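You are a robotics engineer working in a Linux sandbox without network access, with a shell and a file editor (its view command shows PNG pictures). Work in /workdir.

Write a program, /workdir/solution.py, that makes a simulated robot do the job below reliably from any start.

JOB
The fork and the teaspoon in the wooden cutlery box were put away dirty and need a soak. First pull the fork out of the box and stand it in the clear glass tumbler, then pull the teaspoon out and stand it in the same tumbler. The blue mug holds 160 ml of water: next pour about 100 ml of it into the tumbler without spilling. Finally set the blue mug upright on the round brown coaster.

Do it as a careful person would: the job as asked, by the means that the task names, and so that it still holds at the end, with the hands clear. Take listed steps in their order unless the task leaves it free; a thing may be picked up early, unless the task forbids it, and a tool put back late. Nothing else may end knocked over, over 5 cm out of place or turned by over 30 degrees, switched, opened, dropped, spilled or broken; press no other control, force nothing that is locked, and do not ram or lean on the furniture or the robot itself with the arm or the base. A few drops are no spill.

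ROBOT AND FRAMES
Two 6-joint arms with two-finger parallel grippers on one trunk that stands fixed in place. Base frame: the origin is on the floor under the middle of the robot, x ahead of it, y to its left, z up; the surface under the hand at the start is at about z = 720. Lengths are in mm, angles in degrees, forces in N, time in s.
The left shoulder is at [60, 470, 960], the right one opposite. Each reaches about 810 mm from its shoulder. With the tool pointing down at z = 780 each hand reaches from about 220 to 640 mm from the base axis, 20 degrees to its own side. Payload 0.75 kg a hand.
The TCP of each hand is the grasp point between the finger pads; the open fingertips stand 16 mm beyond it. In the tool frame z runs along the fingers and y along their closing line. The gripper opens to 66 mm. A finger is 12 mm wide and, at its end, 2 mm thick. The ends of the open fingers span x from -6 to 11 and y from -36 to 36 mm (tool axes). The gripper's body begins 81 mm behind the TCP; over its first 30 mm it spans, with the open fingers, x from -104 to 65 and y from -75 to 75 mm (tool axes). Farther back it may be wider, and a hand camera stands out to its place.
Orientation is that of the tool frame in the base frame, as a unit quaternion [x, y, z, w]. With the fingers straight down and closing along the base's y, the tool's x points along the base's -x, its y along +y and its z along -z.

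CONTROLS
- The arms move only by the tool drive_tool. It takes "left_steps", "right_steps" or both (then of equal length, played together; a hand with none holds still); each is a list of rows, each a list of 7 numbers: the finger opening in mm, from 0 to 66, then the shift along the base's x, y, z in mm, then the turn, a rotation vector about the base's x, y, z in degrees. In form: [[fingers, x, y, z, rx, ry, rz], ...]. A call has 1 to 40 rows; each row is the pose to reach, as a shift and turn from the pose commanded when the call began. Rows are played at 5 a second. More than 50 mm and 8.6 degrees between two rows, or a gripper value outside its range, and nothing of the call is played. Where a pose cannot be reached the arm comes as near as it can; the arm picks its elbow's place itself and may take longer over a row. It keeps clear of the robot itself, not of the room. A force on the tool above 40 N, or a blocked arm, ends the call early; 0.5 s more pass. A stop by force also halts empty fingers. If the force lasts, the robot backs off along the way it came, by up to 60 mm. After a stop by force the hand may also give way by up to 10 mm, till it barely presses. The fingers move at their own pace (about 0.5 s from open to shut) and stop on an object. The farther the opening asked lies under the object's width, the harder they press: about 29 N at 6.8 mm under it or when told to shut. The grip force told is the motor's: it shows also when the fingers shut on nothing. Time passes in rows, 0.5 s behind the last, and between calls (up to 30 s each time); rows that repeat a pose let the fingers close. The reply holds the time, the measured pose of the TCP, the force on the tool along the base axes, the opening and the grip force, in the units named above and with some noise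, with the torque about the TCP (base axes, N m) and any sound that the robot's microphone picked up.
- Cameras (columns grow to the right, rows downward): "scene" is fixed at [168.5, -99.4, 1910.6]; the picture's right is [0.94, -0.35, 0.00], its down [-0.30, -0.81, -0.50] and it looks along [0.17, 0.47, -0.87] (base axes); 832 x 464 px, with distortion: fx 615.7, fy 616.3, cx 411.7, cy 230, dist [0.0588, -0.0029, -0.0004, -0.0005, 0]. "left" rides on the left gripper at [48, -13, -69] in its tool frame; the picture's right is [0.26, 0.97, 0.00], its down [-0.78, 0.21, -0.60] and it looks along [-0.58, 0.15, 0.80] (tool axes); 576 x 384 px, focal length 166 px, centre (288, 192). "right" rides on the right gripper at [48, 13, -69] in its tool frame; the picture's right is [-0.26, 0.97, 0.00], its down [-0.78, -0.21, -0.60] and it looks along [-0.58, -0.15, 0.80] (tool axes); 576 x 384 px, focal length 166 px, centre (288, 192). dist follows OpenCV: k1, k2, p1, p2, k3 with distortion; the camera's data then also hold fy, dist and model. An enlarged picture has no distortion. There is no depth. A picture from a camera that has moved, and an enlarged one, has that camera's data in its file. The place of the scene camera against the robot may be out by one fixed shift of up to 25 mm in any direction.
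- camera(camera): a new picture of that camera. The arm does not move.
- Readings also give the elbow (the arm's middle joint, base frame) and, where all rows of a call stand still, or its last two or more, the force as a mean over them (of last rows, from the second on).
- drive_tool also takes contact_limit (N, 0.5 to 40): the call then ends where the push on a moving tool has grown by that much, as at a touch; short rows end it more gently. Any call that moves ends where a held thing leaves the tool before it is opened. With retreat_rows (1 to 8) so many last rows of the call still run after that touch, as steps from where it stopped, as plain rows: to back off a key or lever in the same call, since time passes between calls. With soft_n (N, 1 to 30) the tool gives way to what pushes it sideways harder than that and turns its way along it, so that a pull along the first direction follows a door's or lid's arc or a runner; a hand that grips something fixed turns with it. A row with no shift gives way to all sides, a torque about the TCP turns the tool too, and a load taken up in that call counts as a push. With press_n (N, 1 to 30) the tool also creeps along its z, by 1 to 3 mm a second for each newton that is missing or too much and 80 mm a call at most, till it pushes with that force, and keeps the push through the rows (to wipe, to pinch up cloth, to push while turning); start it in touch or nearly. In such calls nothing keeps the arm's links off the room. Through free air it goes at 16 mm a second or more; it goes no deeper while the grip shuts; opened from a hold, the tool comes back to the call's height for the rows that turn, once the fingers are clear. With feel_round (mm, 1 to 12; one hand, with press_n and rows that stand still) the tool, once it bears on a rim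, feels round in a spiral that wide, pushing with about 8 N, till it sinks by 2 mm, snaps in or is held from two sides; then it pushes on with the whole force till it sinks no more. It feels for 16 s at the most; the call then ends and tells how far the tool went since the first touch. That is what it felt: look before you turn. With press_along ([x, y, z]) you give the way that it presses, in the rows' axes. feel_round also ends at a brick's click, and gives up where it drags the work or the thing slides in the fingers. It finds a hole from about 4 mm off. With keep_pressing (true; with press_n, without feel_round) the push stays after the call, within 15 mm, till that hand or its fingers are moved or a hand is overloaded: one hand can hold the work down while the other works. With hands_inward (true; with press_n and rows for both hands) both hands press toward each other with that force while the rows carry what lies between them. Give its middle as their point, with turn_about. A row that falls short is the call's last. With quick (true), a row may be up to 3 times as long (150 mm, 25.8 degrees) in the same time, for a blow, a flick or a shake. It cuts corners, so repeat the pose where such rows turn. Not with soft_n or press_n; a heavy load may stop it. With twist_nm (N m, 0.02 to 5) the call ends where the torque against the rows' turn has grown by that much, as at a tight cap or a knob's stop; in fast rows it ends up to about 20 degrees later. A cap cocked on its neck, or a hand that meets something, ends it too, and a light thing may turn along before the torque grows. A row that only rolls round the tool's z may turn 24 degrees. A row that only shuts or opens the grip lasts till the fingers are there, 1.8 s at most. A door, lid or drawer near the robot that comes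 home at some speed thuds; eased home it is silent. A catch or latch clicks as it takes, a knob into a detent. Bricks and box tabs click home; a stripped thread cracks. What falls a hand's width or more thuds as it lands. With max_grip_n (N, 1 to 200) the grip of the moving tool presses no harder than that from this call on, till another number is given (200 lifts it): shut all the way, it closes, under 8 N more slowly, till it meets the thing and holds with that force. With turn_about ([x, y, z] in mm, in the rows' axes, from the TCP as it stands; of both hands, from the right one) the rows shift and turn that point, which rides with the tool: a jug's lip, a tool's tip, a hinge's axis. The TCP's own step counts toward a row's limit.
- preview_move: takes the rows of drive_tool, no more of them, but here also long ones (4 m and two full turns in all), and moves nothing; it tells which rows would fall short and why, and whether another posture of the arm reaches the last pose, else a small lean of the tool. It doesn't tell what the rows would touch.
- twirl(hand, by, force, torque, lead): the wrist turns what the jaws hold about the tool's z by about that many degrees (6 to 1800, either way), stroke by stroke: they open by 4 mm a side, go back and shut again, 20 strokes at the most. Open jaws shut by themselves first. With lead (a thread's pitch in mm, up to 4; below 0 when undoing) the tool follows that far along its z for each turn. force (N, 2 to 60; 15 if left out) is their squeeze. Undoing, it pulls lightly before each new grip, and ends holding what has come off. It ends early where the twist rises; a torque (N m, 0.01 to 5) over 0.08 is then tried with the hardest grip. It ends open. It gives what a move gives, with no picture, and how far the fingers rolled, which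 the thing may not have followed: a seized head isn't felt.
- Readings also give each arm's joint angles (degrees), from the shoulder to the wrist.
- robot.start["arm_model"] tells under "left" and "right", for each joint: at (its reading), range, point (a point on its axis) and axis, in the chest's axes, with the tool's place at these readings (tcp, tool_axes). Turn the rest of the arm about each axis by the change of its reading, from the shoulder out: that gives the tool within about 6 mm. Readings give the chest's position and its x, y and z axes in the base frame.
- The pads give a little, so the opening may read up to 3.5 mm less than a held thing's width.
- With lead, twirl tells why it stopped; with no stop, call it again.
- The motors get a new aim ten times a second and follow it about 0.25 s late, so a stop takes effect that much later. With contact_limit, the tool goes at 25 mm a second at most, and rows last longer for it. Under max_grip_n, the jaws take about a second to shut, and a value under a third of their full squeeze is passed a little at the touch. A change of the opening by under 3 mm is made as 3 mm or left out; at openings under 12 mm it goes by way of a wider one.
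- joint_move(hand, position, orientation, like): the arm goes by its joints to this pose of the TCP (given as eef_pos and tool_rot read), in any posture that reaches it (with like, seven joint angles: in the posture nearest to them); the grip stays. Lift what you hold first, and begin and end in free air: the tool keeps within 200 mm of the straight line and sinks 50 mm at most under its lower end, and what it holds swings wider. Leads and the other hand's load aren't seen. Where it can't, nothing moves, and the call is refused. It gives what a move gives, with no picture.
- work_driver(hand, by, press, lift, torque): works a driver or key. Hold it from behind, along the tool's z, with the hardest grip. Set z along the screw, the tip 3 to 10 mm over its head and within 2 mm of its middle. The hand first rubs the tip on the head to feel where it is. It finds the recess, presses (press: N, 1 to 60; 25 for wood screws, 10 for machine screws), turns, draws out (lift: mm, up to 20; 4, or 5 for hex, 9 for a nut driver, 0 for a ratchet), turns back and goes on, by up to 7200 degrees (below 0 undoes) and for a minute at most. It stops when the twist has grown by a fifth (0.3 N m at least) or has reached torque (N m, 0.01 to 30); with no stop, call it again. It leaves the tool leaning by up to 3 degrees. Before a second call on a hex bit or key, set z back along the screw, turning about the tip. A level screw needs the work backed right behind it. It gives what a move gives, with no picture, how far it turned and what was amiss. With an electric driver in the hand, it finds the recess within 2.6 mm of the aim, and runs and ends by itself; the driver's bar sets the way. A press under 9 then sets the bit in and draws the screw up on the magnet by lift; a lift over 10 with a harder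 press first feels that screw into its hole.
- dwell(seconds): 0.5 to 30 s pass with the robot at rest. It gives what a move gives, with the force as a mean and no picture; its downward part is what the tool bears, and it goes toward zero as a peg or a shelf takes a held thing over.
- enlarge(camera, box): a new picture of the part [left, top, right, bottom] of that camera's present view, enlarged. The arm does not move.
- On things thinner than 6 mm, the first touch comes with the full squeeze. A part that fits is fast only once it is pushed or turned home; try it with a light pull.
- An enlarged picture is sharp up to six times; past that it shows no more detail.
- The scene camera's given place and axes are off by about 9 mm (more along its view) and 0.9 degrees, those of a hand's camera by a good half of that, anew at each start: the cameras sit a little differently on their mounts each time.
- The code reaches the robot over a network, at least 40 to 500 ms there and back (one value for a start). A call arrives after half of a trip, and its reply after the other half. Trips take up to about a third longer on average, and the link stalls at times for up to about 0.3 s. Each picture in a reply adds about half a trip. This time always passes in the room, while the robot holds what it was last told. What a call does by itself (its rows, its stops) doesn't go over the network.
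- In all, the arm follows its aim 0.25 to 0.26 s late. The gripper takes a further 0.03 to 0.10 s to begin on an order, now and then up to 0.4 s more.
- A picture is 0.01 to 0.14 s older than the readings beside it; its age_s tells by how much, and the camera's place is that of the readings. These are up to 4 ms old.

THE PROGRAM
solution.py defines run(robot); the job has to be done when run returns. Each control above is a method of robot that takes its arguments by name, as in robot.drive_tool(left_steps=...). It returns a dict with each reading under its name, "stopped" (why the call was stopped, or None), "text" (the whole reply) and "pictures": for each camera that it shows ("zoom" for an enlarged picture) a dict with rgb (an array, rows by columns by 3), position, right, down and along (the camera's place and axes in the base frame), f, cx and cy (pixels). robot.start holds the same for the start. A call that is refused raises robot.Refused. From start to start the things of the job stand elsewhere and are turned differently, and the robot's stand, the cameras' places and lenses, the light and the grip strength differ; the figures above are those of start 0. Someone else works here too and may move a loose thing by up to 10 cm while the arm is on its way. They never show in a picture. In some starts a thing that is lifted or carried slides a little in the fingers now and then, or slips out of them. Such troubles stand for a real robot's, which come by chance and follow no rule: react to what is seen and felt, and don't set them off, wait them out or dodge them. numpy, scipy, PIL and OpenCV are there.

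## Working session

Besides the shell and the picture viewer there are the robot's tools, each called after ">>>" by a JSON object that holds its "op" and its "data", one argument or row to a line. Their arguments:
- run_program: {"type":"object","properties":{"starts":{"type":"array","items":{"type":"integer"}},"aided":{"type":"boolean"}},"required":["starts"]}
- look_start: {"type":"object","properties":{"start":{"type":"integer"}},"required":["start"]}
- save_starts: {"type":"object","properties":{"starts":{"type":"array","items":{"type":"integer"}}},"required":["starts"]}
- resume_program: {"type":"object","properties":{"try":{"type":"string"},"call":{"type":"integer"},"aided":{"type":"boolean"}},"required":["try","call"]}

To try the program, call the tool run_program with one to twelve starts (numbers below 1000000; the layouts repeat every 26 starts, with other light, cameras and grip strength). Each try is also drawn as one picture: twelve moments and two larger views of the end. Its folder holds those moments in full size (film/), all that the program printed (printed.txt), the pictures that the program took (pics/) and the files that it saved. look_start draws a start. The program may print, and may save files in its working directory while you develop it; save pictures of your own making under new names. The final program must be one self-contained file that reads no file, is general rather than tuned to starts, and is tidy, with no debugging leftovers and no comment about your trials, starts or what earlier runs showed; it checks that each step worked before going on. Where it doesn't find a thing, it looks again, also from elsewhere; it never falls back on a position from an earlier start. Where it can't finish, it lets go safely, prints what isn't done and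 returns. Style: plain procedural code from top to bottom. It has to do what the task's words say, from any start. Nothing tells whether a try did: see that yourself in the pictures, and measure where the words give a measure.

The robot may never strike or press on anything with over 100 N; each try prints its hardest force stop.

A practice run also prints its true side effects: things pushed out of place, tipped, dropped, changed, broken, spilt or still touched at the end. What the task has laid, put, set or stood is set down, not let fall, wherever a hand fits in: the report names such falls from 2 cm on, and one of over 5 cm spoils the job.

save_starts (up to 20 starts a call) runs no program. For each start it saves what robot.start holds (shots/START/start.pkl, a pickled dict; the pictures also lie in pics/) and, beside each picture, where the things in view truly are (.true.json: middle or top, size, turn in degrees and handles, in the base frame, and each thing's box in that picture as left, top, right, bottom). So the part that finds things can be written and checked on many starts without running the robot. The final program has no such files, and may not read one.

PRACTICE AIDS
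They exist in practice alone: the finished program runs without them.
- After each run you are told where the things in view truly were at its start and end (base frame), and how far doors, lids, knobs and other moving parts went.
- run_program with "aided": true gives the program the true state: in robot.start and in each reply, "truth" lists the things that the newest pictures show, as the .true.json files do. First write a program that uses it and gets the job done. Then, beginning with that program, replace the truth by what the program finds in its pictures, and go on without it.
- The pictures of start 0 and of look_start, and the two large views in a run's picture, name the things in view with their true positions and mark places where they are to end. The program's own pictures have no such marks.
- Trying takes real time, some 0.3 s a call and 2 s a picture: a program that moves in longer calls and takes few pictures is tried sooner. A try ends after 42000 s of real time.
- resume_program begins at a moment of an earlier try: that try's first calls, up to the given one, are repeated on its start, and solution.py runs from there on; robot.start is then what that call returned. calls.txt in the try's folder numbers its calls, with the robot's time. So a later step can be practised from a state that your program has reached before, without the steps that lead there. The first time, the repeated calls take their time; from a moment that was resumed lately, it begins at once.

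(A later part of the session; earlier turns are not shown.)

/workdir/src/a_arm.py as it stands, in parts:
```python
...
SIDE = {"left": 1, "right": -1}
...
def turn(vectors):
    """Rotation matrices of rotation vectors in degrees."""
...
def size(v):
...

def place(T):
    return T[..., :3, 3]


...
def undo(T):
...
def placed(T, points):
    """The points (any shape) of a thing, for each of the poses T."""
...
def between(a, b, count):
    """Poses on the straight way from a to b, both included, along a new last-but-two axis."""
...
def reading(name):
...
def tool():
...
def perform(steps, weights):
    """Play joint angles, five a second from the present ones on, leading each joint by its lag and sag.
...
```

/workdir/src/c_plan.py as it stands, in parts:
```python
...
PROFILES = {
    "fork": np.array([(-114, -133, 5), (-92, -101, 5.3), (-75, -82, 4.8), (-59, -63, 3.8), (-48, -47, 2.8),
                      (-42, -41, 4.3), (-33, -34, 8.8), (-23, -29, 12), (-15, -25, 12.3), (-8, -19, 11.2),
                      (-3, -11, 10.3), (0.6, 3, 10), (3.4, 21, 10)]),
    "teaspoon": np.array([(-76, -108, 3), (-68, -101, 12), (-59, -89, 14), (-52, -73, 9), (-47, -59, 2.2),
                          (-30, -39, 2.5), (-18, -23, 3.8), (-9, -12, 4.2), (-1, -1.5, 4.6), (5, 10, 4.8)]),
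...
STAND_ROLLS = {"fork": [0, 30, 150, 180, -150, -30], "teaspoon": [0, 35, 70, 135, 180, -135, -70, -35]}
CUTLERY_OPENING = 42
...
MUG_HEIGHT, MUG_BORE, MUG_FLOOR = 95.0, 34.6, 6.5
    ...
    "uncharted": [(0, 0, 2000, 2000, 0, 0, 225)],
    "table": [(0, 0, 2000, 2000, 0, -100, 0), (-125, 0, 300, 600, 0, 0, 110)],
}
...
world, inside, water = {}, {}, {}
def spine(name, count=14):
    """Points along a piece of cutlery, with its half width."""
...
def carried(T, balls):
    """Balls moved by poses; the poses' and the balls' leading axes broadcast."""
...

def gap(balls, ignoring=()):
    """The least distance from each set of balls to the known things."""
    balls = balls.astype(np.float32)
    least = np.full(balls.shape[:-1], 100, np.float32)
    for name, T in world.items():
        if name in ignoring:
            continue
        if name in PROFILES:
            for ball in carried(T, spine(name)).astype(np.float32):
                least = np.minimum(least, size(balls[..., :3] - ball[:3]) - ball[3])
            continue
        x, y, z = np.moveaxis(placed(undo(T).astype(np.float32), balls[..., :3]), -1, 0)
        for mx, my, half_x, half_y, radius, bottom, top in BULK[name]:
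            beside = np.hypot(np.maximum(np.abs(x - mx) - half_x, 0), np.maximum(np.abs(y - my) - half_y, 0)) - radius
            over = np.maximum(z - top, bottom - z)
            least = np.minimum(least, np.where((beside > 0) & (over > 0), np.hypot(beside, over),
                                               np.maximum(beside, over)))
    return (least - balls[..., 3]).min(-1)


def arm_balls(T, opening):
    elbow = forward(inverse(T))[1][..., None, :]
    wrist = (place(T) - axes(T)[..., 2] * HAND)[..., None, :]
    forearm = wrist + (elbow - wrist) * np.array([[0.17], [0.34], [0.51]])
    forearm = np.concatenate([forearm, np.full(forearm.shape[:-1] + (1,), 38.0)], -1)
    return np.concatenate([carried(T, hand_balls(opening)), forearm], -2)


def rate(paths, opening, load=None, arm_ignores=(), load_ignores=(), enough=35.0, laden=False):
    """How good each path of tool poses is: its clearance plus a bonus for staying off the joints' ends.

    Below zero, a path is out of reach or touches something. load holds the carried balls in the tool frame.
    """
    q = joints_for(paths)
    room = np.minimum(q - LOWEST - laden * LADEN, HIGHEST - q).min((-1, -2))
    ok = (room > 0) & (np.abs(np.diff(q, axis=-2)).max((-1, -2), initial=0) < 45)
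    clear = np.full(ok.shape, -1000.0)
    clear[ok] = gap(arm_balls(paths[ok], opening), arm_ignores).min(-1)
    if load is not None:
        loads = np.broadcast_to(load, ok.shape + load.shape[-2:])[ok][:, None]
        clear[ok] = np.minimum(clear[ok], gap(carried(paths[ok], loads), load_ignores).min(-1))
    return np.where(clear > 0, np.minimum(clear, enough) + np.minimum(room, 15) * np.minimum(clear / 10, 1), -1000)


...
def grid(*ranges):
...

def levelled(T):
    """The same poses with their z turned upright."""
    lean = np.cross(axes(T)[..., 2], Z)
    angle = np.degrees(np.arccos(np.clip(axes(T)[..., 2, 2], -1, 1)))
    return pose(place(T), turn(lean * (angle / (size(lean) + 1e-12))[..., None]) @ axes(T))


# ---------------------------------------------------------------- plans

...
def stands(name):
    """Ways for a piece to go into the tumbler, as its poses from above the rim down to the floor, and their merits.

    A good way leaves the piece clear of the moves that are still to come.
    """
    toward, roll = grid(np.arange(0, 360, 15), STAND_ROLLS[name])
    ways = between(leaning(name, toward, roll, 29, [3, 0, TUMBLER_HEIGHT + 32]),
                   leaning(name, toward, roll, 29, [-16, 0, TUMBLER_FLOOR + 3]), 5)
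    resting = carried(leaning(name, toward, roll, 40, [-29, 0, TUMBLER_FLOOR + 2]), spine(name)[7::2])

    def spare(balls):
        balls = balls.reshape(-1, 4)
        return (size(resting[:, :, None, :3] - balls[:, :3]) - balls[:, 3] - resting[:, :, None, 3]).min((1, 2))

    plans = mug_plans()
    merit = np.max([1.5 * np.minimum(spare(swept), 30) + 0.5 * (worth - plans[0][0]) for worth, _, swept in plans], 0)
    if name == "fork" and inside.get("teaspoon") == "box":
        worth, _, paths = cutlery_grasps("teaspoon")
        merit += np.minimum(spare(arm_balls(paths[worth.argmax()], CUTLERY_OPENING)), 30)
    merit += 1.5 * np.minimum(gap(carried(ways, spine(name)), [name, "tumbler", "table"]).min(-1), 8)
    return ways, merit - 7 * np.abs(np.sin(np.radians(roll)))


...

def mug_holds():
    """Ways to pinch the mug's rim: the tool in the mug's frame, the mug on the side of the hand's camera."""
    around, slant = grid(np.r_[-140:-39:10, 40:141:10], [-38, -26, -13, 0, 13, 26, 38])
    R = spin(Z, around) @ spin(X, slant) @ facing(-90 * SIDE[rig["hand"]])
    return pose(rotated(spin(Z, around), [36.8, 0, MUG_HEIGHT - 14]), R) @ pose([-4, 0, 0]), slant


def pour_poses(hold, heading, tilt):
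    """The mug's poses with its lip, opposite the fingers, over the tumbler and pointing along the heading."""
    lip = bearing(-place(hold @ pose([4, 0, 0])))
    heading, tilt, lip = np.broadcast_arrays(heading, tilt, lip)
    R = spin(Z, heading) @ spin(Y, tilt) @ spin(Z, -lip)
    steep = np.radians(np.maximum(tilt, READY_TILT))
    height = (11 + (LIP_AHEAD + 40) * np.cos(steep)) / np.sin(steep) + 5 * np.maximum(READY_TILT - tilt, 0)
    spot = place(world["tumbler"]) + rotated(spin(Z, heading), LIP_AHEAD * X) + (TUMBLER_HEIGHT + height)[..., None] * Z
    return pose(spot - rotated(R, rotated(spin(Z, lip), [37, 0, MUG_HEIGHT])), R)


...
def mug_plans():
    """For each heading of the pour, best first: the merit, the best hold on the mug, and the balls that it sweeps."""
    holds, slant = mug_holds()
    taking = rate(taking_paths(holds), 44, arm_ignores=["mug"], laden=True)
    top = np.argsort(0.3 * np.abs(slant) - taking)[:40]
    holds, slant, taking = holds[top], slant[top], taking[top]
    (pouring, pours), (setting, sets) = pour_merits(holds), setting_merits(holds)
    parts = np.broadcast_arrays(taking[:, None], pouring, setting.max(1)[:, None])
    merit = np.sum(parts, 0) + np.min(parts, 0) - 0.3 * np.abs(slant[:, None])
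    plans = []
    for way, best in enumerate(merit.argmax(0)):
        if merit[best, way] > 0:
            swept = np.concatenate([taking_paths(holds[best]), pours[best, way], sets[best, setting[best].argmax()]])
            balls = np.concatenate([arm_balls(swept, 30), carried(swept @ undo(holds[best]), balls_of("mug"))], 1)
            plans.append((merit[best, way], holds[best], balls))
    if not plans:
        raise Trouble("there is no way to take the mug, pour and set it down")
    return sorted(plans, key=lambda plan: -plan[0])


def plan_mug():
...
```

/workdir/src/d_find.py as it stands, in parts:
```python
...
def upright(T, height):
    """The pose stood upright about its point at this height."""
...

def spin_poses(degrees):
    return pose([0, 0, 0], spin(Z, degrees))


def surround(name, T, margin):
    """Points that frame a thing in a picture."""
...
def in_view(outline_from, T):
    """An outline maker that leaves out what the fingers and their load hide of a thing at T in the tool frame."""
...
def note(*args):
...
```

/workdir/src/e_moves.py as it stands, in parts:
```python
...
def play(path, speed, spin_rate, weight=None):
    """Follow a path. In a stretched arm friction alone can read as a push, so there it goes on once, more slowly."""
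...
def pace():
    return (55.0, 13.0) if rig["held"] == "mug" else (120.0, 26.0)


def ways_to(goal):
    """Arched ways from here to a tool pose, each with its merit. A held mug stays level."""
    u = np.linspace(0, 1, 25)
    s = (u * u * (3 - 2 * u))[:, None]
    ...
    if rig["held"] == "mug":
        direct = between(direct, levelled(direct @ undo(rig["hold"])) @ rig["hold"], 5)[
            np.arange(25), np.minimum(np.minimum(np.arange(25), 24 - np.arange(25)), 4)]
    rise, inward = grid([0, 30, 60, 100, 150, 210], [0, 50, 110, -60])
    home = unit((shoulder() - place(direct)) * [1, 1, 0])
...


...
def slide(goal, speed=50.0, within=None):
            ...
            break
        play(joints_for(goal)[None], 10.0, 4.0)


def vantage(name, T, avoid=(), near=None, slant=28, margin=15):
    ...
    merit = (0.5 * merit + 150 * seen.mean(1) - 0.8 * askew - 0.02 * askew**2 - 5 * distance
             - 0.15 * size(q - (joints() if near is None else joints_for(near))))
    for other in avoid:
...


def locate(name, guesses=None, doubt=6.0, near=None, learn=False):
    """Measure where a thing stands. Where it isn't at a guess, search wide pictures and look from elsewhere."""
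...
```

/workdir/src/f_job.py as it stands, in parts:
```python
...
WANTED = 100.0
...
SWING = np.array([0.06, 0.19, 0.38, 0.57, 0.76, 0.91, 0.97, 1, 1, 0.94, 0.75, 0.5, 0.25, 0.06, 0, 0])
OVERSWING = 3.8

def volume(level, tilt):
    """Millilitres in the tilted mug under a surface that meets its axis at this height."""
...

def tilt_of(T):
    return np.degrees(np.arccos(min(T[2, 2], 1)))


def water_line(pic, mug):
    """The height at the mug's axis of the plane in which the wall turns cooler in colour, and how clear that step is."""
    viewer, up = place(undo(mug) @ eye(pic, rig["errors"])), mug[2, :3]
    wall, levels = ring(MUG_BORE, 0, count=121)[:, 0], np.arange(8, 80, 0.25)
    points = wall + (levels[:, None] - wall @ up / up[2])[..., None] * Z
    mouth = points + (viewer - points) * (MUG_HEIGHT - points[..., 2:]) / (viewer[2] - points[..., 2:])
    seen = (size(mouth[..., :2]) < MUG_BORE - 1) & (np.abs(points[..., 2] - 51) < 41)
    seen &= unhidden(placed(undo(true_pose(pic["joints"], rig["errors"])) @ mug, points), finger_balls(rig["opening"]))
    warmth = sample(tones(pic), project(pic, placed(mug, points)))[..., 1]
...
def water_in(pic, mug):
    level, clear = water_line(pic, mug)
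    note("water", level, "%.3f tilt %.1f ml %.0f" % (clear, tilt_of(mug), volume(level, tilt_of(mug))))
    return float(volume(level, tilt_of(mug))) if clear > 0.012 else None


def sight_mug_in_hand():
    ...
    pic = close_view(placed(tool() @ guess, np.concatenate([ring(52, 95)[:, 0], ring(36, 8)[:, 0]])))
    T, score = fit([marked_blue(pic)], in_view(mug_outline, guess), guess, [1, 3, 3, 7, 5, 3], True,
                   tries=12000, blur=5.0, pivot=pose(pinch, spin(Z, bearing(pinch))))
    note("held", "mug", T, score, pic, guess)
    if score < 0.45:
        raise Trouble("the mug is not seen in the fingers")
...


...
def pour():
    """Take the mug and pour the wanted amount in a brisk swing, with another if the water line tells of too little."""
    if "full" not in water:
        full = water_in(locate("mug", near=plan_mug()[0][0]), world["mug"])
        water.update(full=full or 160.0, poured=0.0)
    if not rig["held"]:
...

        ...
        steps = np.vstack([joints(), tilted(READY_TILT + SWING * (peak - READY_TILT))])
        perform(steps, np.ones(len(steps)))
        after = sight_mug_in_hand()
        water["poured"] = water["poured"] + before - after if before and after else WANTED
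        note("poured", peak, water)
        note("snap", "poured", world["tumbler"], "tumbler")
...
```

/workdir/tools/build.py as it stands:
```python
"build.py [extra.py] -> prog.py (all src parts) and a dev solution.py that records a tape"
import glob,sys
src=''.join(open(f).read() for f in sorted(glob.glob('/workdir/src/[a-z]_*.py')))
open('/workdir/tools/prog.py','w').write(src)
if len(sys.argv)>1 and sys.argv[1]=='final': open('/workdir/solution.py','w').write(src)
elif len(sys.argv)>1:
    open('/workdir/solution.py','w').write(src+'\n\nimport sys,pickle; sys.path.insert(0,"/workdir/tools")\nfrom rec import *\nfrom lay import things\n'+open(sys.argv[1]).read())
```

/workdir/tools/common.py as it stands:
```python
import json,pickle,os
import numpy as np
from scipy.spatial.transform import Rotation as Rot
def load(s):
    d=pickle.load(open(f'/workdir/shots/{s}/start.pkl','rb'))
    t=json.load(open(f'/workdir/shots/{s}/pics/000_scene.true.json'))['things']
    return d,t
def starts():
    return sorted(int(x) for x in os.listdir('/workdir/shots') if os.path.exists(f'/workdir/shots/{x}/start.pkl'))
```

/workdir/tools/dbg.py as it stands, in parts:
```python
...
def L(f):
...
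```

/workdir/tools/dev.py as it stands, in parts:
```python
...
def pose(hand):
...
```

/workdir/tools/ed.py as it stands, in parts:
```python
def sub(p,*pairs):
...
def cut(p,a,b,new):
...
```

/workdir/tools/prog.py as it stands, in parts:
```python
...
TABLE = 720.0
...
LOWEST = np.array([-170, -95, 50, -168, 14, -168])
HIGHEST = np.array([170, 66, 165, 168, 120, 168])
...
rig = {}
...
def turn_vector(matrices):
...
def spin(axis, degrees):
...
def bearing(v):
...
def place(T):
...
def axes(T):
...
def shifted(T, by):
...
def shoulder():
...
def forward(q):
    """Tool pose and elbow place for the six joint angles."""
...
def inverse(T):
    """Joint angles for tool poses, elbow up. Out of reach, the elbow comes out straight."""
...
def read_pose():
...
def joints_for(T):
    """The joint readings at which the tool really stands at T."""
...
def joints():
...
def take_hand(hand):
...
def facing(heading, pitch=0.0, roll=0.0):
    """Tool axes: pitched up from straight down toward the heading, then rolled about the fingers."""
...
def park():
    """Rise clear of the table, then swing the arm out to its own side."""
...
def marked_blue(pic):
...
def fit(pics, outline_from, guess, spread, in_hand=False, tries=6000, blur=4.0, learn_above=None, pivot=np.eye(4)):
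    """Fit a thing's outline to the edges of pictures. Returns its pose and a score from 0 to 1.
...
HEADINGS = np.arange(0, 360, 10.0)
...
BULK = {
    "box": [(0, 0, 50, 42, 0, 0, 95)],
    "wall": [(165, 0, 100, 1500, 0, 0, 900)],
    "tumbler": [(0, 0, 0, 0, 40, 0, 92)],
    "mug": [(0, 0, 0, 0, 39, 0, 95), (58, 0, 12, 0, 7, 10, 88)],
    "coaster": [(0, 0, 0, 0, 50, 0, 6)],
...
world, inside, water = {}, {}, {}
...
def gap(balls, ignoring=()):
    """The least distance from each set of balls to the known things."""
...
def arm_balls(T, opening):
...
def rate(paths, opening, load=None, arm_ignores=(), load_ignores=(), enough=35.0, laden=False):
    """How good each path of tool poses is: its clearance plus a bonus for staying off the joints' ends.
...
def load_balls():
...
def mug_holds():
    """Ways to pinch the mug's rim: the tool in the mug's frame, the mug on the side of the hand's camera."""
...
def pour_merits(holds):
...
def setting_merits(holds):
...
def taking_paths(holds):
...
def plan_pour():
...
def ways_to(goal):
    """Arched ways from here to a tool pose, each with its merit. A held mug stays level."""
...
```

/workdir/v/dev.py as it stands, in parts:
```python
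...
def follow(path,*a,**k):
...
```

View /workdir/v/a.png

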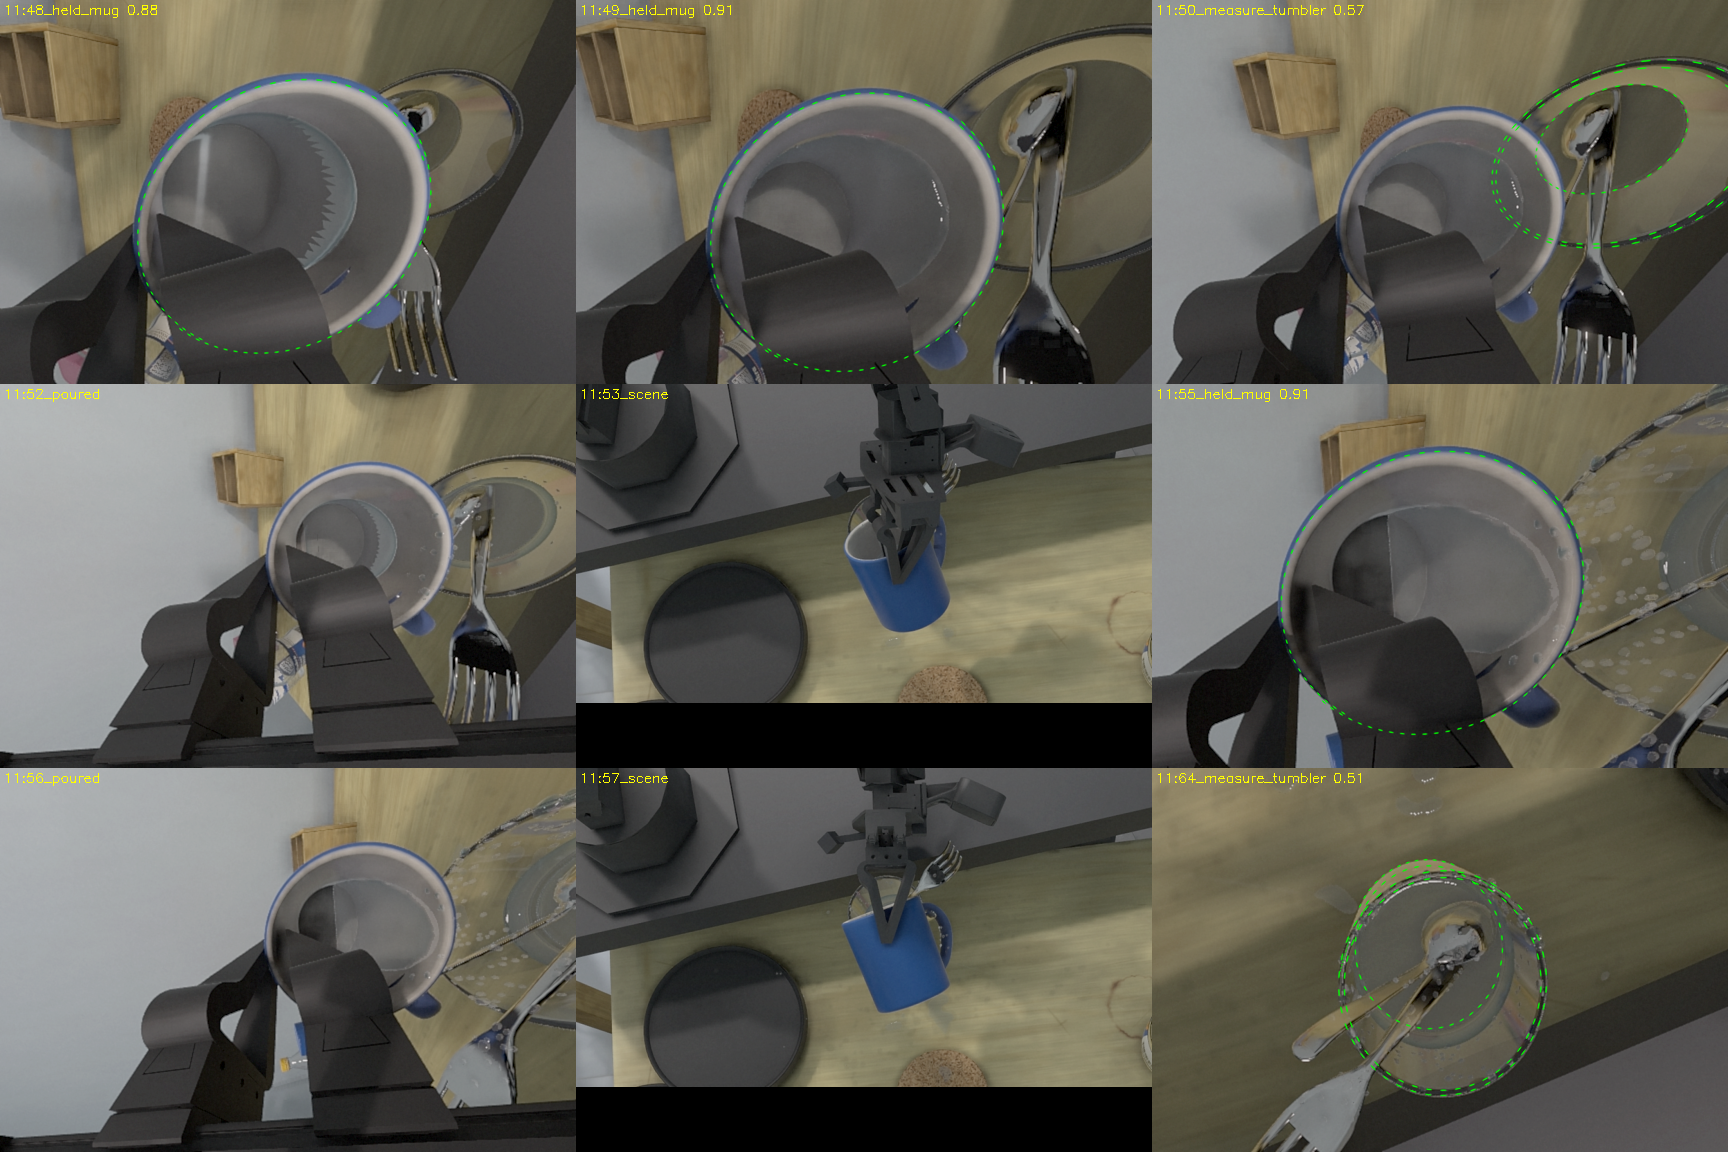

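```bash
cd /workdir
cat > v/exp9.py <<'E'
def _run(robot):
    rig.update(robot=robot, readings=robot.start)
    for hand in ("left", "right"):
        take_hand(hand); park()
    follow(np.linspace(joints(),[45,-20,100,0,90,0],10))
    ch=np.random.default_rng(1); out=[]
    while len(out)<260:
        p=[ch.uniform(120,400),ch.uniform(-480,160),1010]
        R=spin(Z,ch.uniform(0,360))@spin(Y,ch.uniform(0,90))@facing(ch.uniform(0,360))
        Ts=pose(np.array(p)-np.arange(0,281,10)[:,None]*Z,R); q=inverse(Ts)
        if np.minimum(q-LOWEST,HIGHEST-q).min()<3 or np.abs(np.diff(q,axis=0)).max()>15: continue
        b=arm_balls(Ts[-1],4)
        if (b[:,0]-b[:,3]).min()>215: continue
        lead=forward(np.linspace(joints(),q[0],11)[1:-1])[0]; P=np.concatenate([lead,Ts]); s=read_pose()
        rows=np.c_[np.full(len(P),4),place(P)-place(s),turn_vector(axes(P)@axes(s).T)]
        try: r=robot.preview_move(right_steps=rows.tolist())['text']
        except robot.Refused as e: r='REF '+str(e)
        out.append((Ts,r))
    pickle.dump(out,open('probe.pkl','wb'))
E
cat v/dev.py v/exp9.py > v/tmp.py; python3 tools/build.py v/tmp.py
```

```text
(no output)
```

>>> {"op": "run_program", "data": {
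  "starts": [11],
  "aided": true
}}

```text
start 11: the program ran to its end; ended at 143 s after 263 calls; force stops 0; side effects: none; picture: runs/030_start11/film.png
truly, at the start (base frame, mm): fork middle [525.0, -279.0, 804.0], turned 84.0 degrees; tumbler middle [216.0, -238.0, 766.0], turned 104.0 degrees; teaspoon middle [570.0, -297.0, 784.0], turned -98.0 degrees; mug middle [252.0, -29.0, 767.0], turned -125.0 degrees; coaster middle [406.0, -230.0, 723.0], turned 82.0 degrees; kettle base middle [277.0, -446.0, 730.0], turned -96.0 degrees; mug middle [275.0, 159.0, 767.0], turned -96.0 degrees; kettle switch middle [527.0, -550.0, 784.0], turned to -0.0 degrees (shut 0.0, open 14.0); kettle middle [495.0, -651.0, 806.0], turned 64.0 degrees; kettle lid middle [478.0, -728.0, 874.0], turned to -0.0 degrees (shut 0.0, open 82.0); lid middle [457.0, 167.0, 930.0], turned -96.0 degrees; water bottle middle [457.0, 167.0, 826.0], turned -96.0 degrees; cutlery box middle [545.0, -305.0, 767.0], turned -96.0 degrees
truly, at the end (base frame, mm): fork middle [525.0, -279.0, 804.0], turned 84.0 degrees; tumbler middle [216.0, -238.0, 766.0], turned 104.0 degrees; teaspoon middle [570.0, -297.0, 784.0], turned -98.0 degrees; mug middle [252.0, -29.0, 767.0], turned -125.0 degrees; coaster middle [406.0, -230.0, 723.0], turned 82.0 degrees; lid middle [457.0, 167.0, 930.0], turned -96.0 degrees; lid middle [412.0, 32.0, 873.0], turned -86.0 degrees; kettle base middle [277.0, -446.0, 730.0], turned -96.0 degrees
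truly, parts that move: kettle switch turns from 0 (shut) to 14 (open) degrees: -0 at the start, -0 to -0 on the way, -0 at the end; kettle lid turns from 0 (shut) to 82 (open) degrees: -0 at the start, -0 to -0 on the way, -0 at the end
```

```bash
cd /workdir && cat > v/t19.py <<'E'
import sys,re; sys.path.insert(0,'tools')
from dbg import *
take_hand('right')
D=pickle.load(open('runs/030_start11/probe.pkl','rb'))
import collections
print(collections.Counter(re.sub(r'-?[\d.]+','N',r)[:60] for _,r in D).most_common(8))
for i in (0,1,2,3): print(D[i][1][:700],'\n')
E
python3 v/t19.py
```

```text
[('right hand would fall short: row N, N, N, N, N, N, N, N, N, ', 161), ('every row is in reach', 57), ('right hand would fall short: row N, N, N, N, N, N (row N: th', 9), ('right hand would fall short: row N (row N: the arm would mee', 7), ('right hand would fall short: row N, N, N, N, N, N, N, N, N (', 6), ('right hand would fall short: row N, N, N, N, N (row N: the a', 6), ('right hand would fall short: row N, N, N, N (row N: the arm ', 4), ('right hand would fall short: row N, N, N, N, N, N, N, N (row', 4)]
right hand would fall short: row 25, 26, 27, 28, 29, 30, 31, 32, 33, 34, 35, 36, 37, 38 (row 25: the arm would meet the robot's body; short by 12.0 mm and 0.0 degrees; no clear posture reaches the last pose from here) 

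right hand would fall short: row 10, 11, 12, 13, 14, 15, 16, 17, 18, 19, 20, 21, 22, 23, 24, 25, 26, 27, 28, 29, 30, 31, 32, 33, 34, 35, 36, 37, 38 (row 10: joint 6 at its end (1 is at the shoulder); short by 4.0 mm and 26.0 degrees; another posture of the arm reaches the last pose) 

right hand would fall short: row 26, 27, 28, 29, 30, 31, 32, 33, 34, 35, 36, 37, 38 (row 26: the arm would meet the robot's body; short by 12.0 mm and 0.0 degrees; no clear posture reaches the last pose from here) 

right hand would fall short: row 35, 36, 37, 38 (row 35: the arm would meet the robot's body; short by 6.0 mm and 0.0 degrees; no clear posture reaches the last pose from here; it does with the tool turned by [-2.0, 14.0, -6.0] degrees about the base axes) 
```

```bash
cd /workdir && cat > v/t19.py <<'E'
import sys,re; sys.path.insert(0,'tools')
from dbg import *
take_hand('right')
world.update(table=pose(TABLE*Z)); world["arm's base"] = shifted(world["table"], shoulder() * [1, 1, 0])
D=pickle.load(open('runs/030_start11/probe.pkl','rb'))
H=[];F=[]
for Ts,r in D:
    m=re.search(r"\(row (\d+): the arm would meet the robot's body; short by ([\d.]+) mm",r)
    if m and int(m[1])>10: H.append(shifted(Ts[int(m[1])-10],float(m[2])*Z))
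    elif r.startswith('every'): F.append(Ts[-1])
H=np.array(H);F=np.array(F); print(len(H),len(F))
BULK['table']=BULK['table'][1:]
g=gap(arm_balls(H,4)); print('gap at hit',np.percentile(g,[0,10,25,50,75,90,100]).round())
print('gap free',np.percentile(gap(arm_balls(F,4)),[0,10,25,50,75,90,100]).round())
for i in np.argsort(-g)[:22]:
    b=arm_balls(H[i],4); k=gap(b[:,None]).argmin(); print('%.0f'%g[i],k,b[k].round(),'tcp',place(H[i]).round(),'down in tool',(-H[i][2,:3]*100).round(),'-x in tool',(-H[i][0,:3]*100).round())
T=forward(np.array([90,21,137,-73,80,56.]))[0]; b=arm_balls(T,4); k=gap(b[:,None]).argmin(); print(gap(b),k,b[k],(-T[2,:3]*100).round())
pickle.dump((H,F),open('v/keepout.pkl','wb'))
E
python3 v/t19.py
```

```text
181 57
gap at hit [-40. -10.  -2.   7.  13.  20.  27.]
gap free [-9.  7. 16. 30. 40. 55. 55.]
27 2 [ 188. -176.  867.   12.] tcp [ 204. -175.  859.] down in tool [-29.  47.  83.] -x in tool [  7.  88. -47.]
25 0 [ 161. -361.  861.    6.] tcp [ 164. -352.  868.] down in tool [-42.  70.  58.] -x in tool [ 77.  61. -18.]
24 8 [ 201. -160.  862.   17.] tcp [ 188. -128.  866.] down in tool [-66. -72.  20.] -x in tool [ 59. -33.  74.]
23 0 [133. -18. 859.   6.] tcp [134. -25. 869.] down in tool [-22.  60.  77.] -x in tool [-38. -78.  50.]
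23 0 [172. -33. 859.   6.] tcp [165. -34. 869.] down in tool [-18.  63.  75.] -x in tool [-92.  16. -36.]
23 9 [ 187. -260.  876.   25.] tcp [ 204. -311.  854.] down in tool [-21. -66.  72.] -x in tool [-93.  -9. -36.]
23 8 [ 199. -160.  862.   17.] tcp [ 220. -163.  834.] down in tool [27. -1. 96.] -x in tool [ 39. -91. -12.]
23 8 [ 202. -274.  859.   17.] tcp [ 221. -271.  830.] down in tool [  6.  -3. 100.] -x in tool [ 43. -90.  -5.]
22 0 [159. -97. 858.   6.] tcp [164. -99. 869.] down in tool [-3. 63. 78.] -x in tool [ 52. -65.  55.]
22 0 [ 188. -120.  855.    6.] tcp [ 184. -117.  866.] down in tool [-0. 55. 83.] -x in tool [-28.  80. -53.]
22 0 [ 145. -368.  863.    6.] tcp [ 144. -357.  870.] down in tool [ 33. -60.  73.] -x in tool [-94. -16.  29.]
22 4 [218.  41. 848.  25.] tcp [210.  93. 825.] down in tool [70. 30. 64.] -x in tool [-65.  64.  41.]
21 5 [132. 105. 857.   6.] tcp [138. 105. 868.] down in tool [ -4. -66.  75.] -x in tool [76. 46. 45.]
21 0 [ 202. -215.  821.    6.] tcp [ 213. -213.  826.] down in tool [-50. -38.  78.] -x in tool [45. 65. 61.]
21 4 [ 178. -216.  876.   25.] tcp [ 121. -226.  871.] down in tool [52. 71. 47.] -x in tool [  4. -57.  82.]
20 9 [ 203. -178.  866.   25.] tcp [ 227. -186.  814.] down in tool [  1.  -1. 100.] -x in tool [-15. -99.  -0.]
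20 3 [ 195. -320.  861.   17.] tcp [ 212. -347.  846.] down in tool [-10.  56.  82.] -x in tool [ 88.  44. -19.]
20 9 [ 188. -331.  873.   25.] tcp [ 193. -388.  865.] down in tool [ 22. -80.  55.] -x in tool [-96. -28.  -3.]
20 15 [ 44.  80. 890.  40.] tcp [172.  51. 866.] down in tool [-56.  63.  54.] -x in tool [-48.  28. -83.]
20 4 [ 208. -111.  859.   25.] tcp [234. -83. 816.] down in tool [-13.  27.  95.] -x in tool [-77.  58. -27.]
19 1 [192. 131. 851.   8.] tcp [200. 131. 854.] down in tool [54.  6. 84.] -x in tool [ 37.  88. -30.]
19 0 [132. -84. 855.   6.] tcp [140. -90. 862.] down in tool [-56.  47.  68.] -x in tool [ 46. -51.  73.]
7.6570435 13 [ 141.4 -223.2  861.7   24. ] [-20.  94.  27.]
```

```bash
cd /workdir
cat > v/t20.py <<'E'
import sys,re; sys.path.insert(0,'tools')
from dbg import *
def at(d,n):
    p=L(glob.glob('runs/%s/%02d_*.pkl'%(d,n))[0]); T=forward(p['joints'])[0]; h=rig['hand']
    rig['readings']={h+'_eef_pos':place(T),h+'_tool_rot':Rotation.from_matrix(axes(T)).as_quat()}
    return p
if __name__=='__main__':
    at('029_start0',52); print(joints())
    p=at('029_start0',53); print(joints())
    path,c=plan_pour(); print(HEADINGS[c],joints_for(path))
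    ways,m=ways_to(path[0]); print(m.round()); w=ways[m.argmax()]; print(np.c_[joints_for(w),rate(w[:,None],0,load_balls(),enough=45)].round())
    at('029_start5',25); world['fork']=L(glob.glob('runs/029_start5/25_*')[0])['T']
    for k,v in world.items(): print(k,place(v),bearing(v[:,0]).round())
    holds,slant=mug_holds(); t=rate(taking_paths(holds),44,arm_ignores=['mug'],laden=True); print(np.sort(t)[-8:])
    top=np.argsort(-t)[:8]; print(pour_merits(holds[top])[0].max(1),setting_merits(holds[top])[0].max(1),slant[top])
E
python3 v/t20.py
```

```text
[ 22.1   3.  135.6  18.1  41.5  83.1]
[  15.5  -11.1  120.4  -12.    61.2 -136.8]
50.0 [[  -6.   -17.5  135.5  -36.6   73.1 -132.5]
 [   2.2   -0.7  138.1  -45.6   73.3 -114.9]
 [   7.4    9.   134.7  -48.3   81.7 -109.3]
 [  11.2   18.7  130.5  -49.7   90.6 -106.1]
 [  13.8   28.1  125.9  -50.8   99.4 -104.5]]
[-136. -366. -594. -319. -132. -138. -102. -139. -130. -132.  -94. -133. -130. -131. -138. -131. -131. -131. -137. -131. -132. -132. -132. -178.]
[[   16.   -11.   120.   -12.    61.  -137.    60.]
 [   16.   -14.   122.   -12.    63.  -137.    60.]
 [   15.   -17.   123.   -12.    65.  -137.    60.]
 [   15.   -21.   125.   -11.    67.  -138.    60.]
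 [   13.   -24.   127.   -11.    69.  -139.    60.]
 [   12.   -28.   129.   -11.    71.  -140.    60.]
 [   10.   -32.   130.   -10.    72.  -141.    60.]
 [    8.   -35.   132.   -10.    74.  -143.    60.]
 [    6.   -38.   133.   -10.    76.  -144.    60.]
 [    3.   -41.   135.   -10.    77.  -146.    60.]
 [    0.   -44.   136.    -9.    78.  -148.    60.]
 [   -3.   -46.   137.    -9.    79.  -150.    52.]
 [   -6.   -48.   138.    -8.    80.  -153.    45.]
 [  -10.   -49.   139.    -8.    80.  -155.    37.]
 [  -14.   -50.   139.    -7.    80.  -158.    30.]
 [  -19.   -50.   140.    -7.    79.  -161.    26.]
 [  -23.   -50.   141.    -6.    77.  -165.    23.]
 [  -27.   -48.   141.    -5.    76.  -168.    24.]
 [  -31.   -47.   141.    -5.    74.  -171. -1000.]
 [  -35.   -45.   141.    -4.    71.  -173. -1000.]
 [  -38.   -42.   141.    -4.    68.  -175. -1000.]
 [  -28.   -38.   141.   -14.    67.  -163.    18.]
 [  -19.   -32.   140.   -23.    68.  -151.    19.]
 [  -12.   -25.   138.   -31.    70.  -141.    26.]
 [   -6.   -17.   136.   -37.    73.  -133.    40.]]
table [  0.   0. 720.] 0.0
arm's base [  60. -470.  720.] 0.0
box [ 624.4 -123.2  722. ] 7.0
wall [ 614.9 -118.4  720. ] 7.0
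teaspoon [642.4 -73.6 833. ] 7.0
kettle [ 394. -358.  720.] 0.0
jar [412. 182. 720.] 0.0
mug [257.7 137.6 723.6] -165.0
tumbler [ 290.3 -102.   721.7] 0.0
coaster [398.  -25.9 722.2] 0.0
fork [218.  -51.9 871.8] 55.0
[-1000.  -1000.  -1000.  -1000.      6.1    26.5    36.3    37.2]
[-1000.  -1000.  -1000.  -1000.     14.1     8.8     1.3     8. ] [33.5 35.3 43.8 48.8 40.1 43.7 49.6 40.3] [ 38  38  38  38 -38 -26 -13   0]
```

```bash
cd /workdir && python3 - <<'E'
import sys; sys.path.insert(0,'tools')
from ed import *
p='src/c_plan.py'
sub(p,("(-125, 0, 300, 600, 0, 0, 110)","(-125, 0, 300, 600, 18, 0, 130)"))
cut(p,"def gap(balls","def arm_balls",'''def gap(balls, ignoring=()):
    """The least distance from each set of balls to the known things; -1000 where one that can't yield is touched."""
    balls = balls.astype(np.float32)
    firm, loose = np.full((2,) + balls.shape[:-1], 100, np.float32)
    for name, T in world.items():
        if name in ignoring:
            continue
        if name in PROFILES:
            for ball in carried(T, spine(name)).astype(np.float32):
                loose = np.minimum(loose, size(balls[..., :3] - ball[:3]) - ball[3])
            continue
        x, y, z = np.moveaxis(placed(undo(T).astype(np.float32), balls[..., :3]), -1, 0)
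        for mx, my, half_x, half_y, radius, bottom, top in BULK[name]:
            beside = np.hypot(np.maximum(np.abs(x - mx) - half_x, 0), np.maximum(np.abs(y - my) - half_y, 0)) - radius
            over = np.maximum(z - top, bottom - z)
            firm = np.minimum(firm, np.where((beside > 0) & (over > 0), np.hypot(beside, over),
                                             np.maximum(beside, over)))
    return np.where(firm > balls[..., 3], np.minimum(firm, loose) - balls[..., 3], -1000).min(-1)


''')
sub(p,("    return np.where(clear > 0, np.minimum(clear, enough) + np.minimum(room, 15) * np.minimum(clear / 10, 1), -1000)",
"    merit = np.minimum(clear, enough) + np.minimum(room, 15) * np.minimum(clear / 10, 1)\n    return np.where(clear > 0, merit, np.maximum(3 * clear, -1000))"))
cut(p,"def levelled(T)","# ---------------------------------------------------------------- plans",'''def tilt_of(T):
    return np.degrees(np.arccos(np.clip(T[..., 2, 2], -1, 1)))


def levelled(T, most):
    """The same poses with their z turned up to within so many degrees of upright."""
    lean = np.cross(axes(T)[..., 2], Z)
    angle = np.maximum(tilt_of(T) - most, 0)
    return pose(place(T), turn(lean * (angle / (size(lean) + 1e-12))[..., None]) @ axes(T))


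''')
cut(p,"def mug_holds()","def pour_poses",'''def mug_holds():
    """Ways to pinch the mug's rim with its inside in the camera's view: the tool in the mug's frame, and a merit.

    Slanting fingers reach farther but span more of the rim, so they go less deep and hold less well.
    """
    around, slant = grid(np.r_[-140:-39:10, 40:141:10], [0, 10, 20, 28, 36])
    pinch = pose(np.c_[35.3 - slant / 20, 0 * slant, MUG_HEIGHT - 20 + slant / 4], facing(-90 * SIDE[rig["hand"]]))
    return spin_poses(around) @ pinch @ pose(np.outer(0.16 * slant - 1, X), spin(Y, slant)), -0.035 * slant**2


''')
sub(p,("    holds, slant = mug_holds()\n","    holds, worth = mug_holds()\n"),
("np.argsort(0.3 * np.abs(slant) - taking)[:40]\n    holds, slant, taking = holds[top], slant[top], taking[top]","np.argsort(-worth - taking)[:40]\n    holds, worth, taking = holds[top], worth[top], taking[top]"),
("- 0.3 * np.abs(slant[:, None])","+ worth[:, None]"),
("if merit[best, way] > 0:","if merit[best, way] > -300:"),
('''        return (size(resting[:, :, None, :3] - balls[:, :3]) - balls[:, 3] - resting[:, :, None, 3]).min((1, 2))
''','''        room = (size(resting[:, :, None, :3] - balls[:, :3]) - balls[:, 3] - resting[:, :, None, 3]).min((1, 2))
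        room = np.minimum(room, 30) + np.minimum(room, 12)
        return np.average([np.roll(room, astray * len(STAND_ROLLS[name])) for astray in range(-2, 3)], 0, [1, 2, 2, 2, 1])
'''),
("1.5 * np.minimum(spare(swept), 30) +","1.5 * spare(swept) +"),
("merit += np.minimum(spare(arm_balls(paths[worth.argmax()], CUTLERY_OPENING)), 30)","merit += spare(arm_balls(paths[worth.argmax()], CUTLERY_OPENING))"),
("A good way leaves the piece clear of the moves that are still to come.","A good way leaves the piece clear of the moves that are still to come, even if it slides some way round the rim."),
)
sub('src/d_find.py',('''def spin_poses(degrees):
    return pose([0, 0, 0], spin(Z, degrees))


''',''))
sub('src/a_arm.py',('''def place(T):''','''def spin_poses(degrees):
    return pose([0, 0, 0], spin(Z, degrees))


def place(T):'''))
p='src/e_moves.py'
cut(p,"        direct = between(direct, levelled","    rise, inward =",'''        mugs = direct @ undo(rig["hold"])
        direct = levelled(mugs, np.interp(s[:, 0], [0, 1], tilt_of(mugs[[0, -1]])) + 3) @ rig["hold"]
''')
sub(p,("(55.0, 13.0)","(85.0, 20.0)"),("A held mug stays level.","A held mug tilts no more than at the ends."),
("             - 0.15 * size(q -","             - (0.45 if rig[\"held\"] == \"mug\" else 0.15) * size(q -"),
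("        play(joints_for(goal)[None], 10.0, 4.0)\n","        play(joints_for(goal)[None], 10.0, 4.0)\n    note(\"slid\", place(tool()) - place(goal)) if within else None\n"))
p='src/f_job.py'
sub(p,('''def tilt_of(T):
    return np.degrees(np.arccos(min(T[2, 2], 1)))


''',''),("OVERSWING = 3.8","OVERSWING = 4.7"),
("        perform(steps, np.ones(len(steps)))\n","        if perform(steps, np.ones(len(steps))):\n            play(steps[-1:], 90, 28)\n"),
('''        water["poured"] = water["poured"] + before - after if before and after else WANTED
''','''        water["poured"] = water["full"] - after if after else WANTED
'''),
('''    T, score = fit([marked_blue(pic)], in_view(mug_outline, guess), guess, [1, 3, 3, 7, 5, 3], True,
                   tries=12000, blur=5.0, pivot=pose(pinch, spin(Z, bearing(pinch))))
    note("held", "mug", T, score, pic, guess)
''','''    T, score = max((fit([marked_blue(pic)], in_view(mug_outline, guess), guess, spread, True, tries=12000, blur=5.0,
                        pivot=pose(pinch, spin(Z, bearing(pinch)))) for spread in ([1, 2, 3, 4, 3, 3], [1.5, 5, 8, 9, 7, 9])),
                   key=lambda result: result[1])
    note("held", "mug", T, score, pic, guess)
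'''),
('''note("water", level, "%.3f tilt %.1f ml %.0f" % (clear, tilt_of(mug), volume(level, tilt_of(mug))))''','''note("water", level, "%.3f tilt %.1f ml %.0f w %.1f" % (clear, tilt_of(mug), volume(level, tilt_of(mug)), reading("grip_width")))'''),
('''    if "full" not in water:
        full = water_in(locate("mug", near=plan_mug()[0][0]), world["mug"])
''','''    if "full" not in water:
        full = water_in(locate("mug"), world["mug"])
'''),
)
E
python3 tools/build.py v/dev.py && timeout 560 python3 v/t6.py
```

```text
 0 | fork g37/15 v0.9 s34/23 lean 330/   0 | teas g15/18 v0.8 s25/17 lean 120/ 135 | mug g36/19 sl  0 pour 24/21 hd  60 set 55/17 [  11.   28.  125.  -49.   98. -106.] 2.9s
 1 | fork g32/ 2 v0.5 s23/18 lean 225/  30 | teas g11/ 5 v0.1 s26/19 lean  45/ 180 | mug g12/ 2 sl 36 pour  3/ 4 hd 160 set 46/16 [ 76.  48.  88. -58. 116.  38.] 1.0s
 2 | fork g37/23 v0.9 s47/28 lean 330/  30 | teas g15/15 v0.8 s25/24 lean 135/ 135 | mug g55/32 sl  0 pour  4/ 4 hd  70 set 55/16 [ 48.  36. 105. -24. 116.  70.] 2.2s
 3 | fork g34/10 v0.1 s12/21 lean 240/ 150 | teas g17/ 8 v0.1 s 2/12 lean 240/  70 | mug g53/ 5 sl 36 pour  3/ 7 hd 170 set 31/18 [ 78.  51.  82. -66. 113.  31.] 1.5s
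 4 | fork g37/18 v0.9 s55/29 lean   0/  30 | teas g16/16 v0.8 s27/13 lean  45/   0 | mug g24/ 9 sl  0 pour 17/11 hd 110 set 32/35 [ 69.  36. 105. -43. 109.  59.] 2.3s
 5 there is no way to take the mug, pour and set it down
 6 | fork g36/20 v0.8 s19/12 lean 300/  30 | teas g17/18 v0.1 s23/31 lean 240/ 135 | mug g51/26 sl  0 pour 15/22 hd 180 set 55/16 [  66.   22.  138. -110.   73.   66.] 1.9s
 7 | fork g36/19 v0.6 s24/17 lean 210/   0 | teas g12/12 v0.5 s29/14 lean  45/   0 | mug g39/13 sl 10 pour 22/22 hd 140 set 45/29 [ 69.  34. 112. -61.  98.  51.] 2.3s
 8 | fork g34/12 v0.5 s53/26 lean 210/   0 | teas g13/15 v0.4 s28/25 lean  15/ 135 | mug g40/12 sl 20 pour 16/19 hd 310 set 55/ 9 [ 18.  44.  92.  84.  87. 121.] 1.2s
 9 | fork g36/26 v0.8 s19/23 lean 195/  30 | teas g16/17 v0.8 s25/27 lean  30/ 180 | mug g14/19 sl  0 pour 13/ 2 hd 100 set 36/16 [ 70.  41.  94. -34. 118.  61.] 1.8s
10 | fork g36/15 v0.8 s40/28 lean 210/   0 | teas g12/14 v0.5 s29/19 lean  60/   0 | mug g33/15 sl 10 pour 27/18 hd 140 set 50/20 [ 69.  41.  97. -62. 102.  44.] 2.4s
11 there is no way to take the mug, pour and set it down
12 | fork g37/22 v0.4 s36/17 lean 240/ 150 | teas g16/16 v0.8 s24/41 lean  90/   0 | mug g35/24 sl  0 pour 17/37 hd 160 set 41/15 [ 68.  27. 127. -87.  80.  59.] 1.8s
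14 there is no way to take the mug, pour and set it down
15 | fork g36/24 v0.6 s19/16 lean 210/   0 | teas g16/16 v0.8 s25/15 lean  45/ 180 | mug g25/32 sl  0 pour 15/14 hd 120 set 45/22 [ 72.  36. 106. -50. 106.  57.] 1.9s
16 | fork g35/24 v0.6 s20/19 lean 210/   0 | teas g12/17 v0.5 s27/18 lean  45/ 180 | mug g32/ 3 sl  0 pour 20/ 3 hd 120 set 50/10 [ 75.  50.  77. -52. 117.  45.] 1.6s
17 | fork g35/17 v0.6 s21/19 lean 195/  30 | teas g17/15 v0.5 s25/27 lean  30/  70 | mug g40/ 3 sl 10 pour  7/ 3 hd 110 set 55/ 6 [ 69.  40.  99. -35. 117.  59.] 1.4s
18 there is no way to take the mug, pour and set it down
19 | fork g36/14 v0.8 s16/17 lean 210/   0 | teas g15/16 v0.8 s20/20 lean  60/   0 | mug g15/32 sl 10 pour 12/19 hd 140 set 54/17 [ 73.  35. 110. -57. 101.  52.] 2.0s
20 | fork g35/16 v0.1 s45/28 lean 225/ 180 | teas g17/14 v0.5 s29/30 lean  75/   0 | mug g32/21 sl 20 pour 25/21 hd 160 set 49/12 [ 56.  39. 104. -82.  89.  40.] 1.6s
21 | fork g36/21 v0.6 s20/23 lean 180/  30 | teas g12/14 v0.5 s27/21 lean  45/ 180 | mug g26/ 7 sl 10 pour  1/ 1 hd 120 set 43/20 [ 74.  45.  88. -42. 119.  51.] 1.6s
22 | fork g36/15 v0.8 s22/33 lean 210/  30 | teas g12/15 v0.5 s29/21 lean  60/   0 | mug g32/ 9 sl 20 pour 24/17 hd 150 set 36/19 [ 68.  41.  98. -64. 103.  41.] 2.4s
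24 there is no way to take the mug, pour and set it down
25 | fork g28/18 v0.1 s25/14 lean 270/ 150 | teas g16/10 v0.6 s19/15 lean 135/   0 | mug g32/15 sl 20 pour 22/15 hd 220 set 29/ 9 [  53.   31.  122. -143.   62.   61.] 1.6s
```

```bash
cd /workdir && cat > v/t19.py <<'E'
import sys,re; sys.path.insert(0,'tools')
from dbg import *
take_hand('right')
H,F=pickle.load(open('v/keepout.pkl','rb'))
def g(b):
    dx=b[...,0]-175; dz=b[...,2]-830
    return np.where((dx>0)&(dz>0),np.hypot(dx,dz),np.maximum(dx,dz))-b[...,3]
B=arm_balls(H,4); G=g(B); k=G.argmin(1)
for j in range(9,21):
    idx=np.where(k==j)[0]
    print(j,' '.join('%.0f(x%.0f,y%.0f,z%.0f)'%(G[i,j],*B[i,j,:3]) for i in idx[np.argsort(-G[idx,j])][:14]))
E
python3 v/t19.py; python3 tools/lay.py | cut -c1-110 | grep "^5 \|^11 \|^14 \|^18 \|^24 \|^1 \|^3 \|^21 "
```

```text
9 27(x179,y-370,z882) 23(x187,y-260,z876) 20(x203,y-178,z866) 20(x188,y-331,z873) 18(x202,y-6,z864) 17(x182,y-352,z871) 11(x211,y-246,z829) 10(x207,y-254,z844) 9(x206,y-24,z843) 6(x204,y-58,z840)
10 15(x199,y31,z861) 6(x188,y-65,z858)
11 
12 
13 30(x169,y-387,z884) 13(x190,y-204,z864) 12(x181,y-207,z865) 11(x143,y-70,z865) 11(x89,y-81,z865) 10(x142,y-240,z864) 9(x190,y-157,z860) 9(x183,y-140,z862) 9(x154,y-248,z863) 8(x86,y-164,z862) 8(x69,y-134,z862) 8(x150,y-314,z862) 7(x193,y-360,z856) 6(x190,y-238,z856)
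14 19(x142,y-373,z873) 15(x191,y-190,z865) 14(x100,y-226,z868) 14(x165,y-324,z868) 7(x104,y-13,z861) 2(x201,y-84,z783) -3(x170,y-309,z851) -4(x183,y-246,z849) -5(x155,y78,z849) -6(x177,y-87,z848) -7(x180,y-268,z846) -8(x165,y-66,z846) -8(x173,y-293,z846) -8(x181,y-371,z844)
15 117(x78,y-351,z987) 79(x234,y-526,z934) 66(x153,y-399,z936) 35(x85,y-300,z905) 20(x44,y80,z890) 17(x2,y-69,z887) 13(x217,y-47,z862) 11(x170,y-367,z881) 10(x125,y-281,z880) 10(x17,y-268,z880) 9(x144,y-225,z879) 8(x176,y-136,z878) 7(x74,y-114,z877) 7(x222,y-69,z833)
16 
17 -5(x206,y-370,z856) -6(x195,y-29,z864) -8(x165,y-165,z867) -10(x210,y-122,z821) -21(x185,y-293,z852)
18 
19 
20 
1 fork(577,-63) tumb(265,-172) mug(312,123,-154) coas(451,-13) kett(346,-415,-150) coff(432,234) whit(282,365,
3 fork(623,-145) tumb(276,-129) mug(352,106,-93) coas(416,-98) kett(390,-317,-151) coff(481,153) whit(333,286,
5 fork(602,-111) tumb(303,-107) mug(276,132,-164) coas(413,-36) kett(396,-364,-144) coff(427,169) whit(265,283
11 fork(525,-279) tumb(216,-238) mug(262,-13,-125) coas(406,-230) kett(478,-728,63) whit(276,177,-96) wate(457
14 fork(584,-160) tumb(326,-133) mug(249,95,-111) coas(472,-159) kett(361,-400,-149) coff(428,132) whit(273,25
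18 fork(569,-249) tumb(223,-219) mug(291,-26,-20) coas(440,-241) kett(329,-429,-153) coff(438,54) whit(294,192
21 fork(588,-177) tumb(239,-173) mug(264,42,112) coas(455,-148) kett(377,-379,-144) coff(412,103) whit(249,217
24 fork(609,-156) tumb(339,-121) mug(267,132,-86) coas(479,24) coff(463,140) whit(313,272,-90) suga(608,100) w
```

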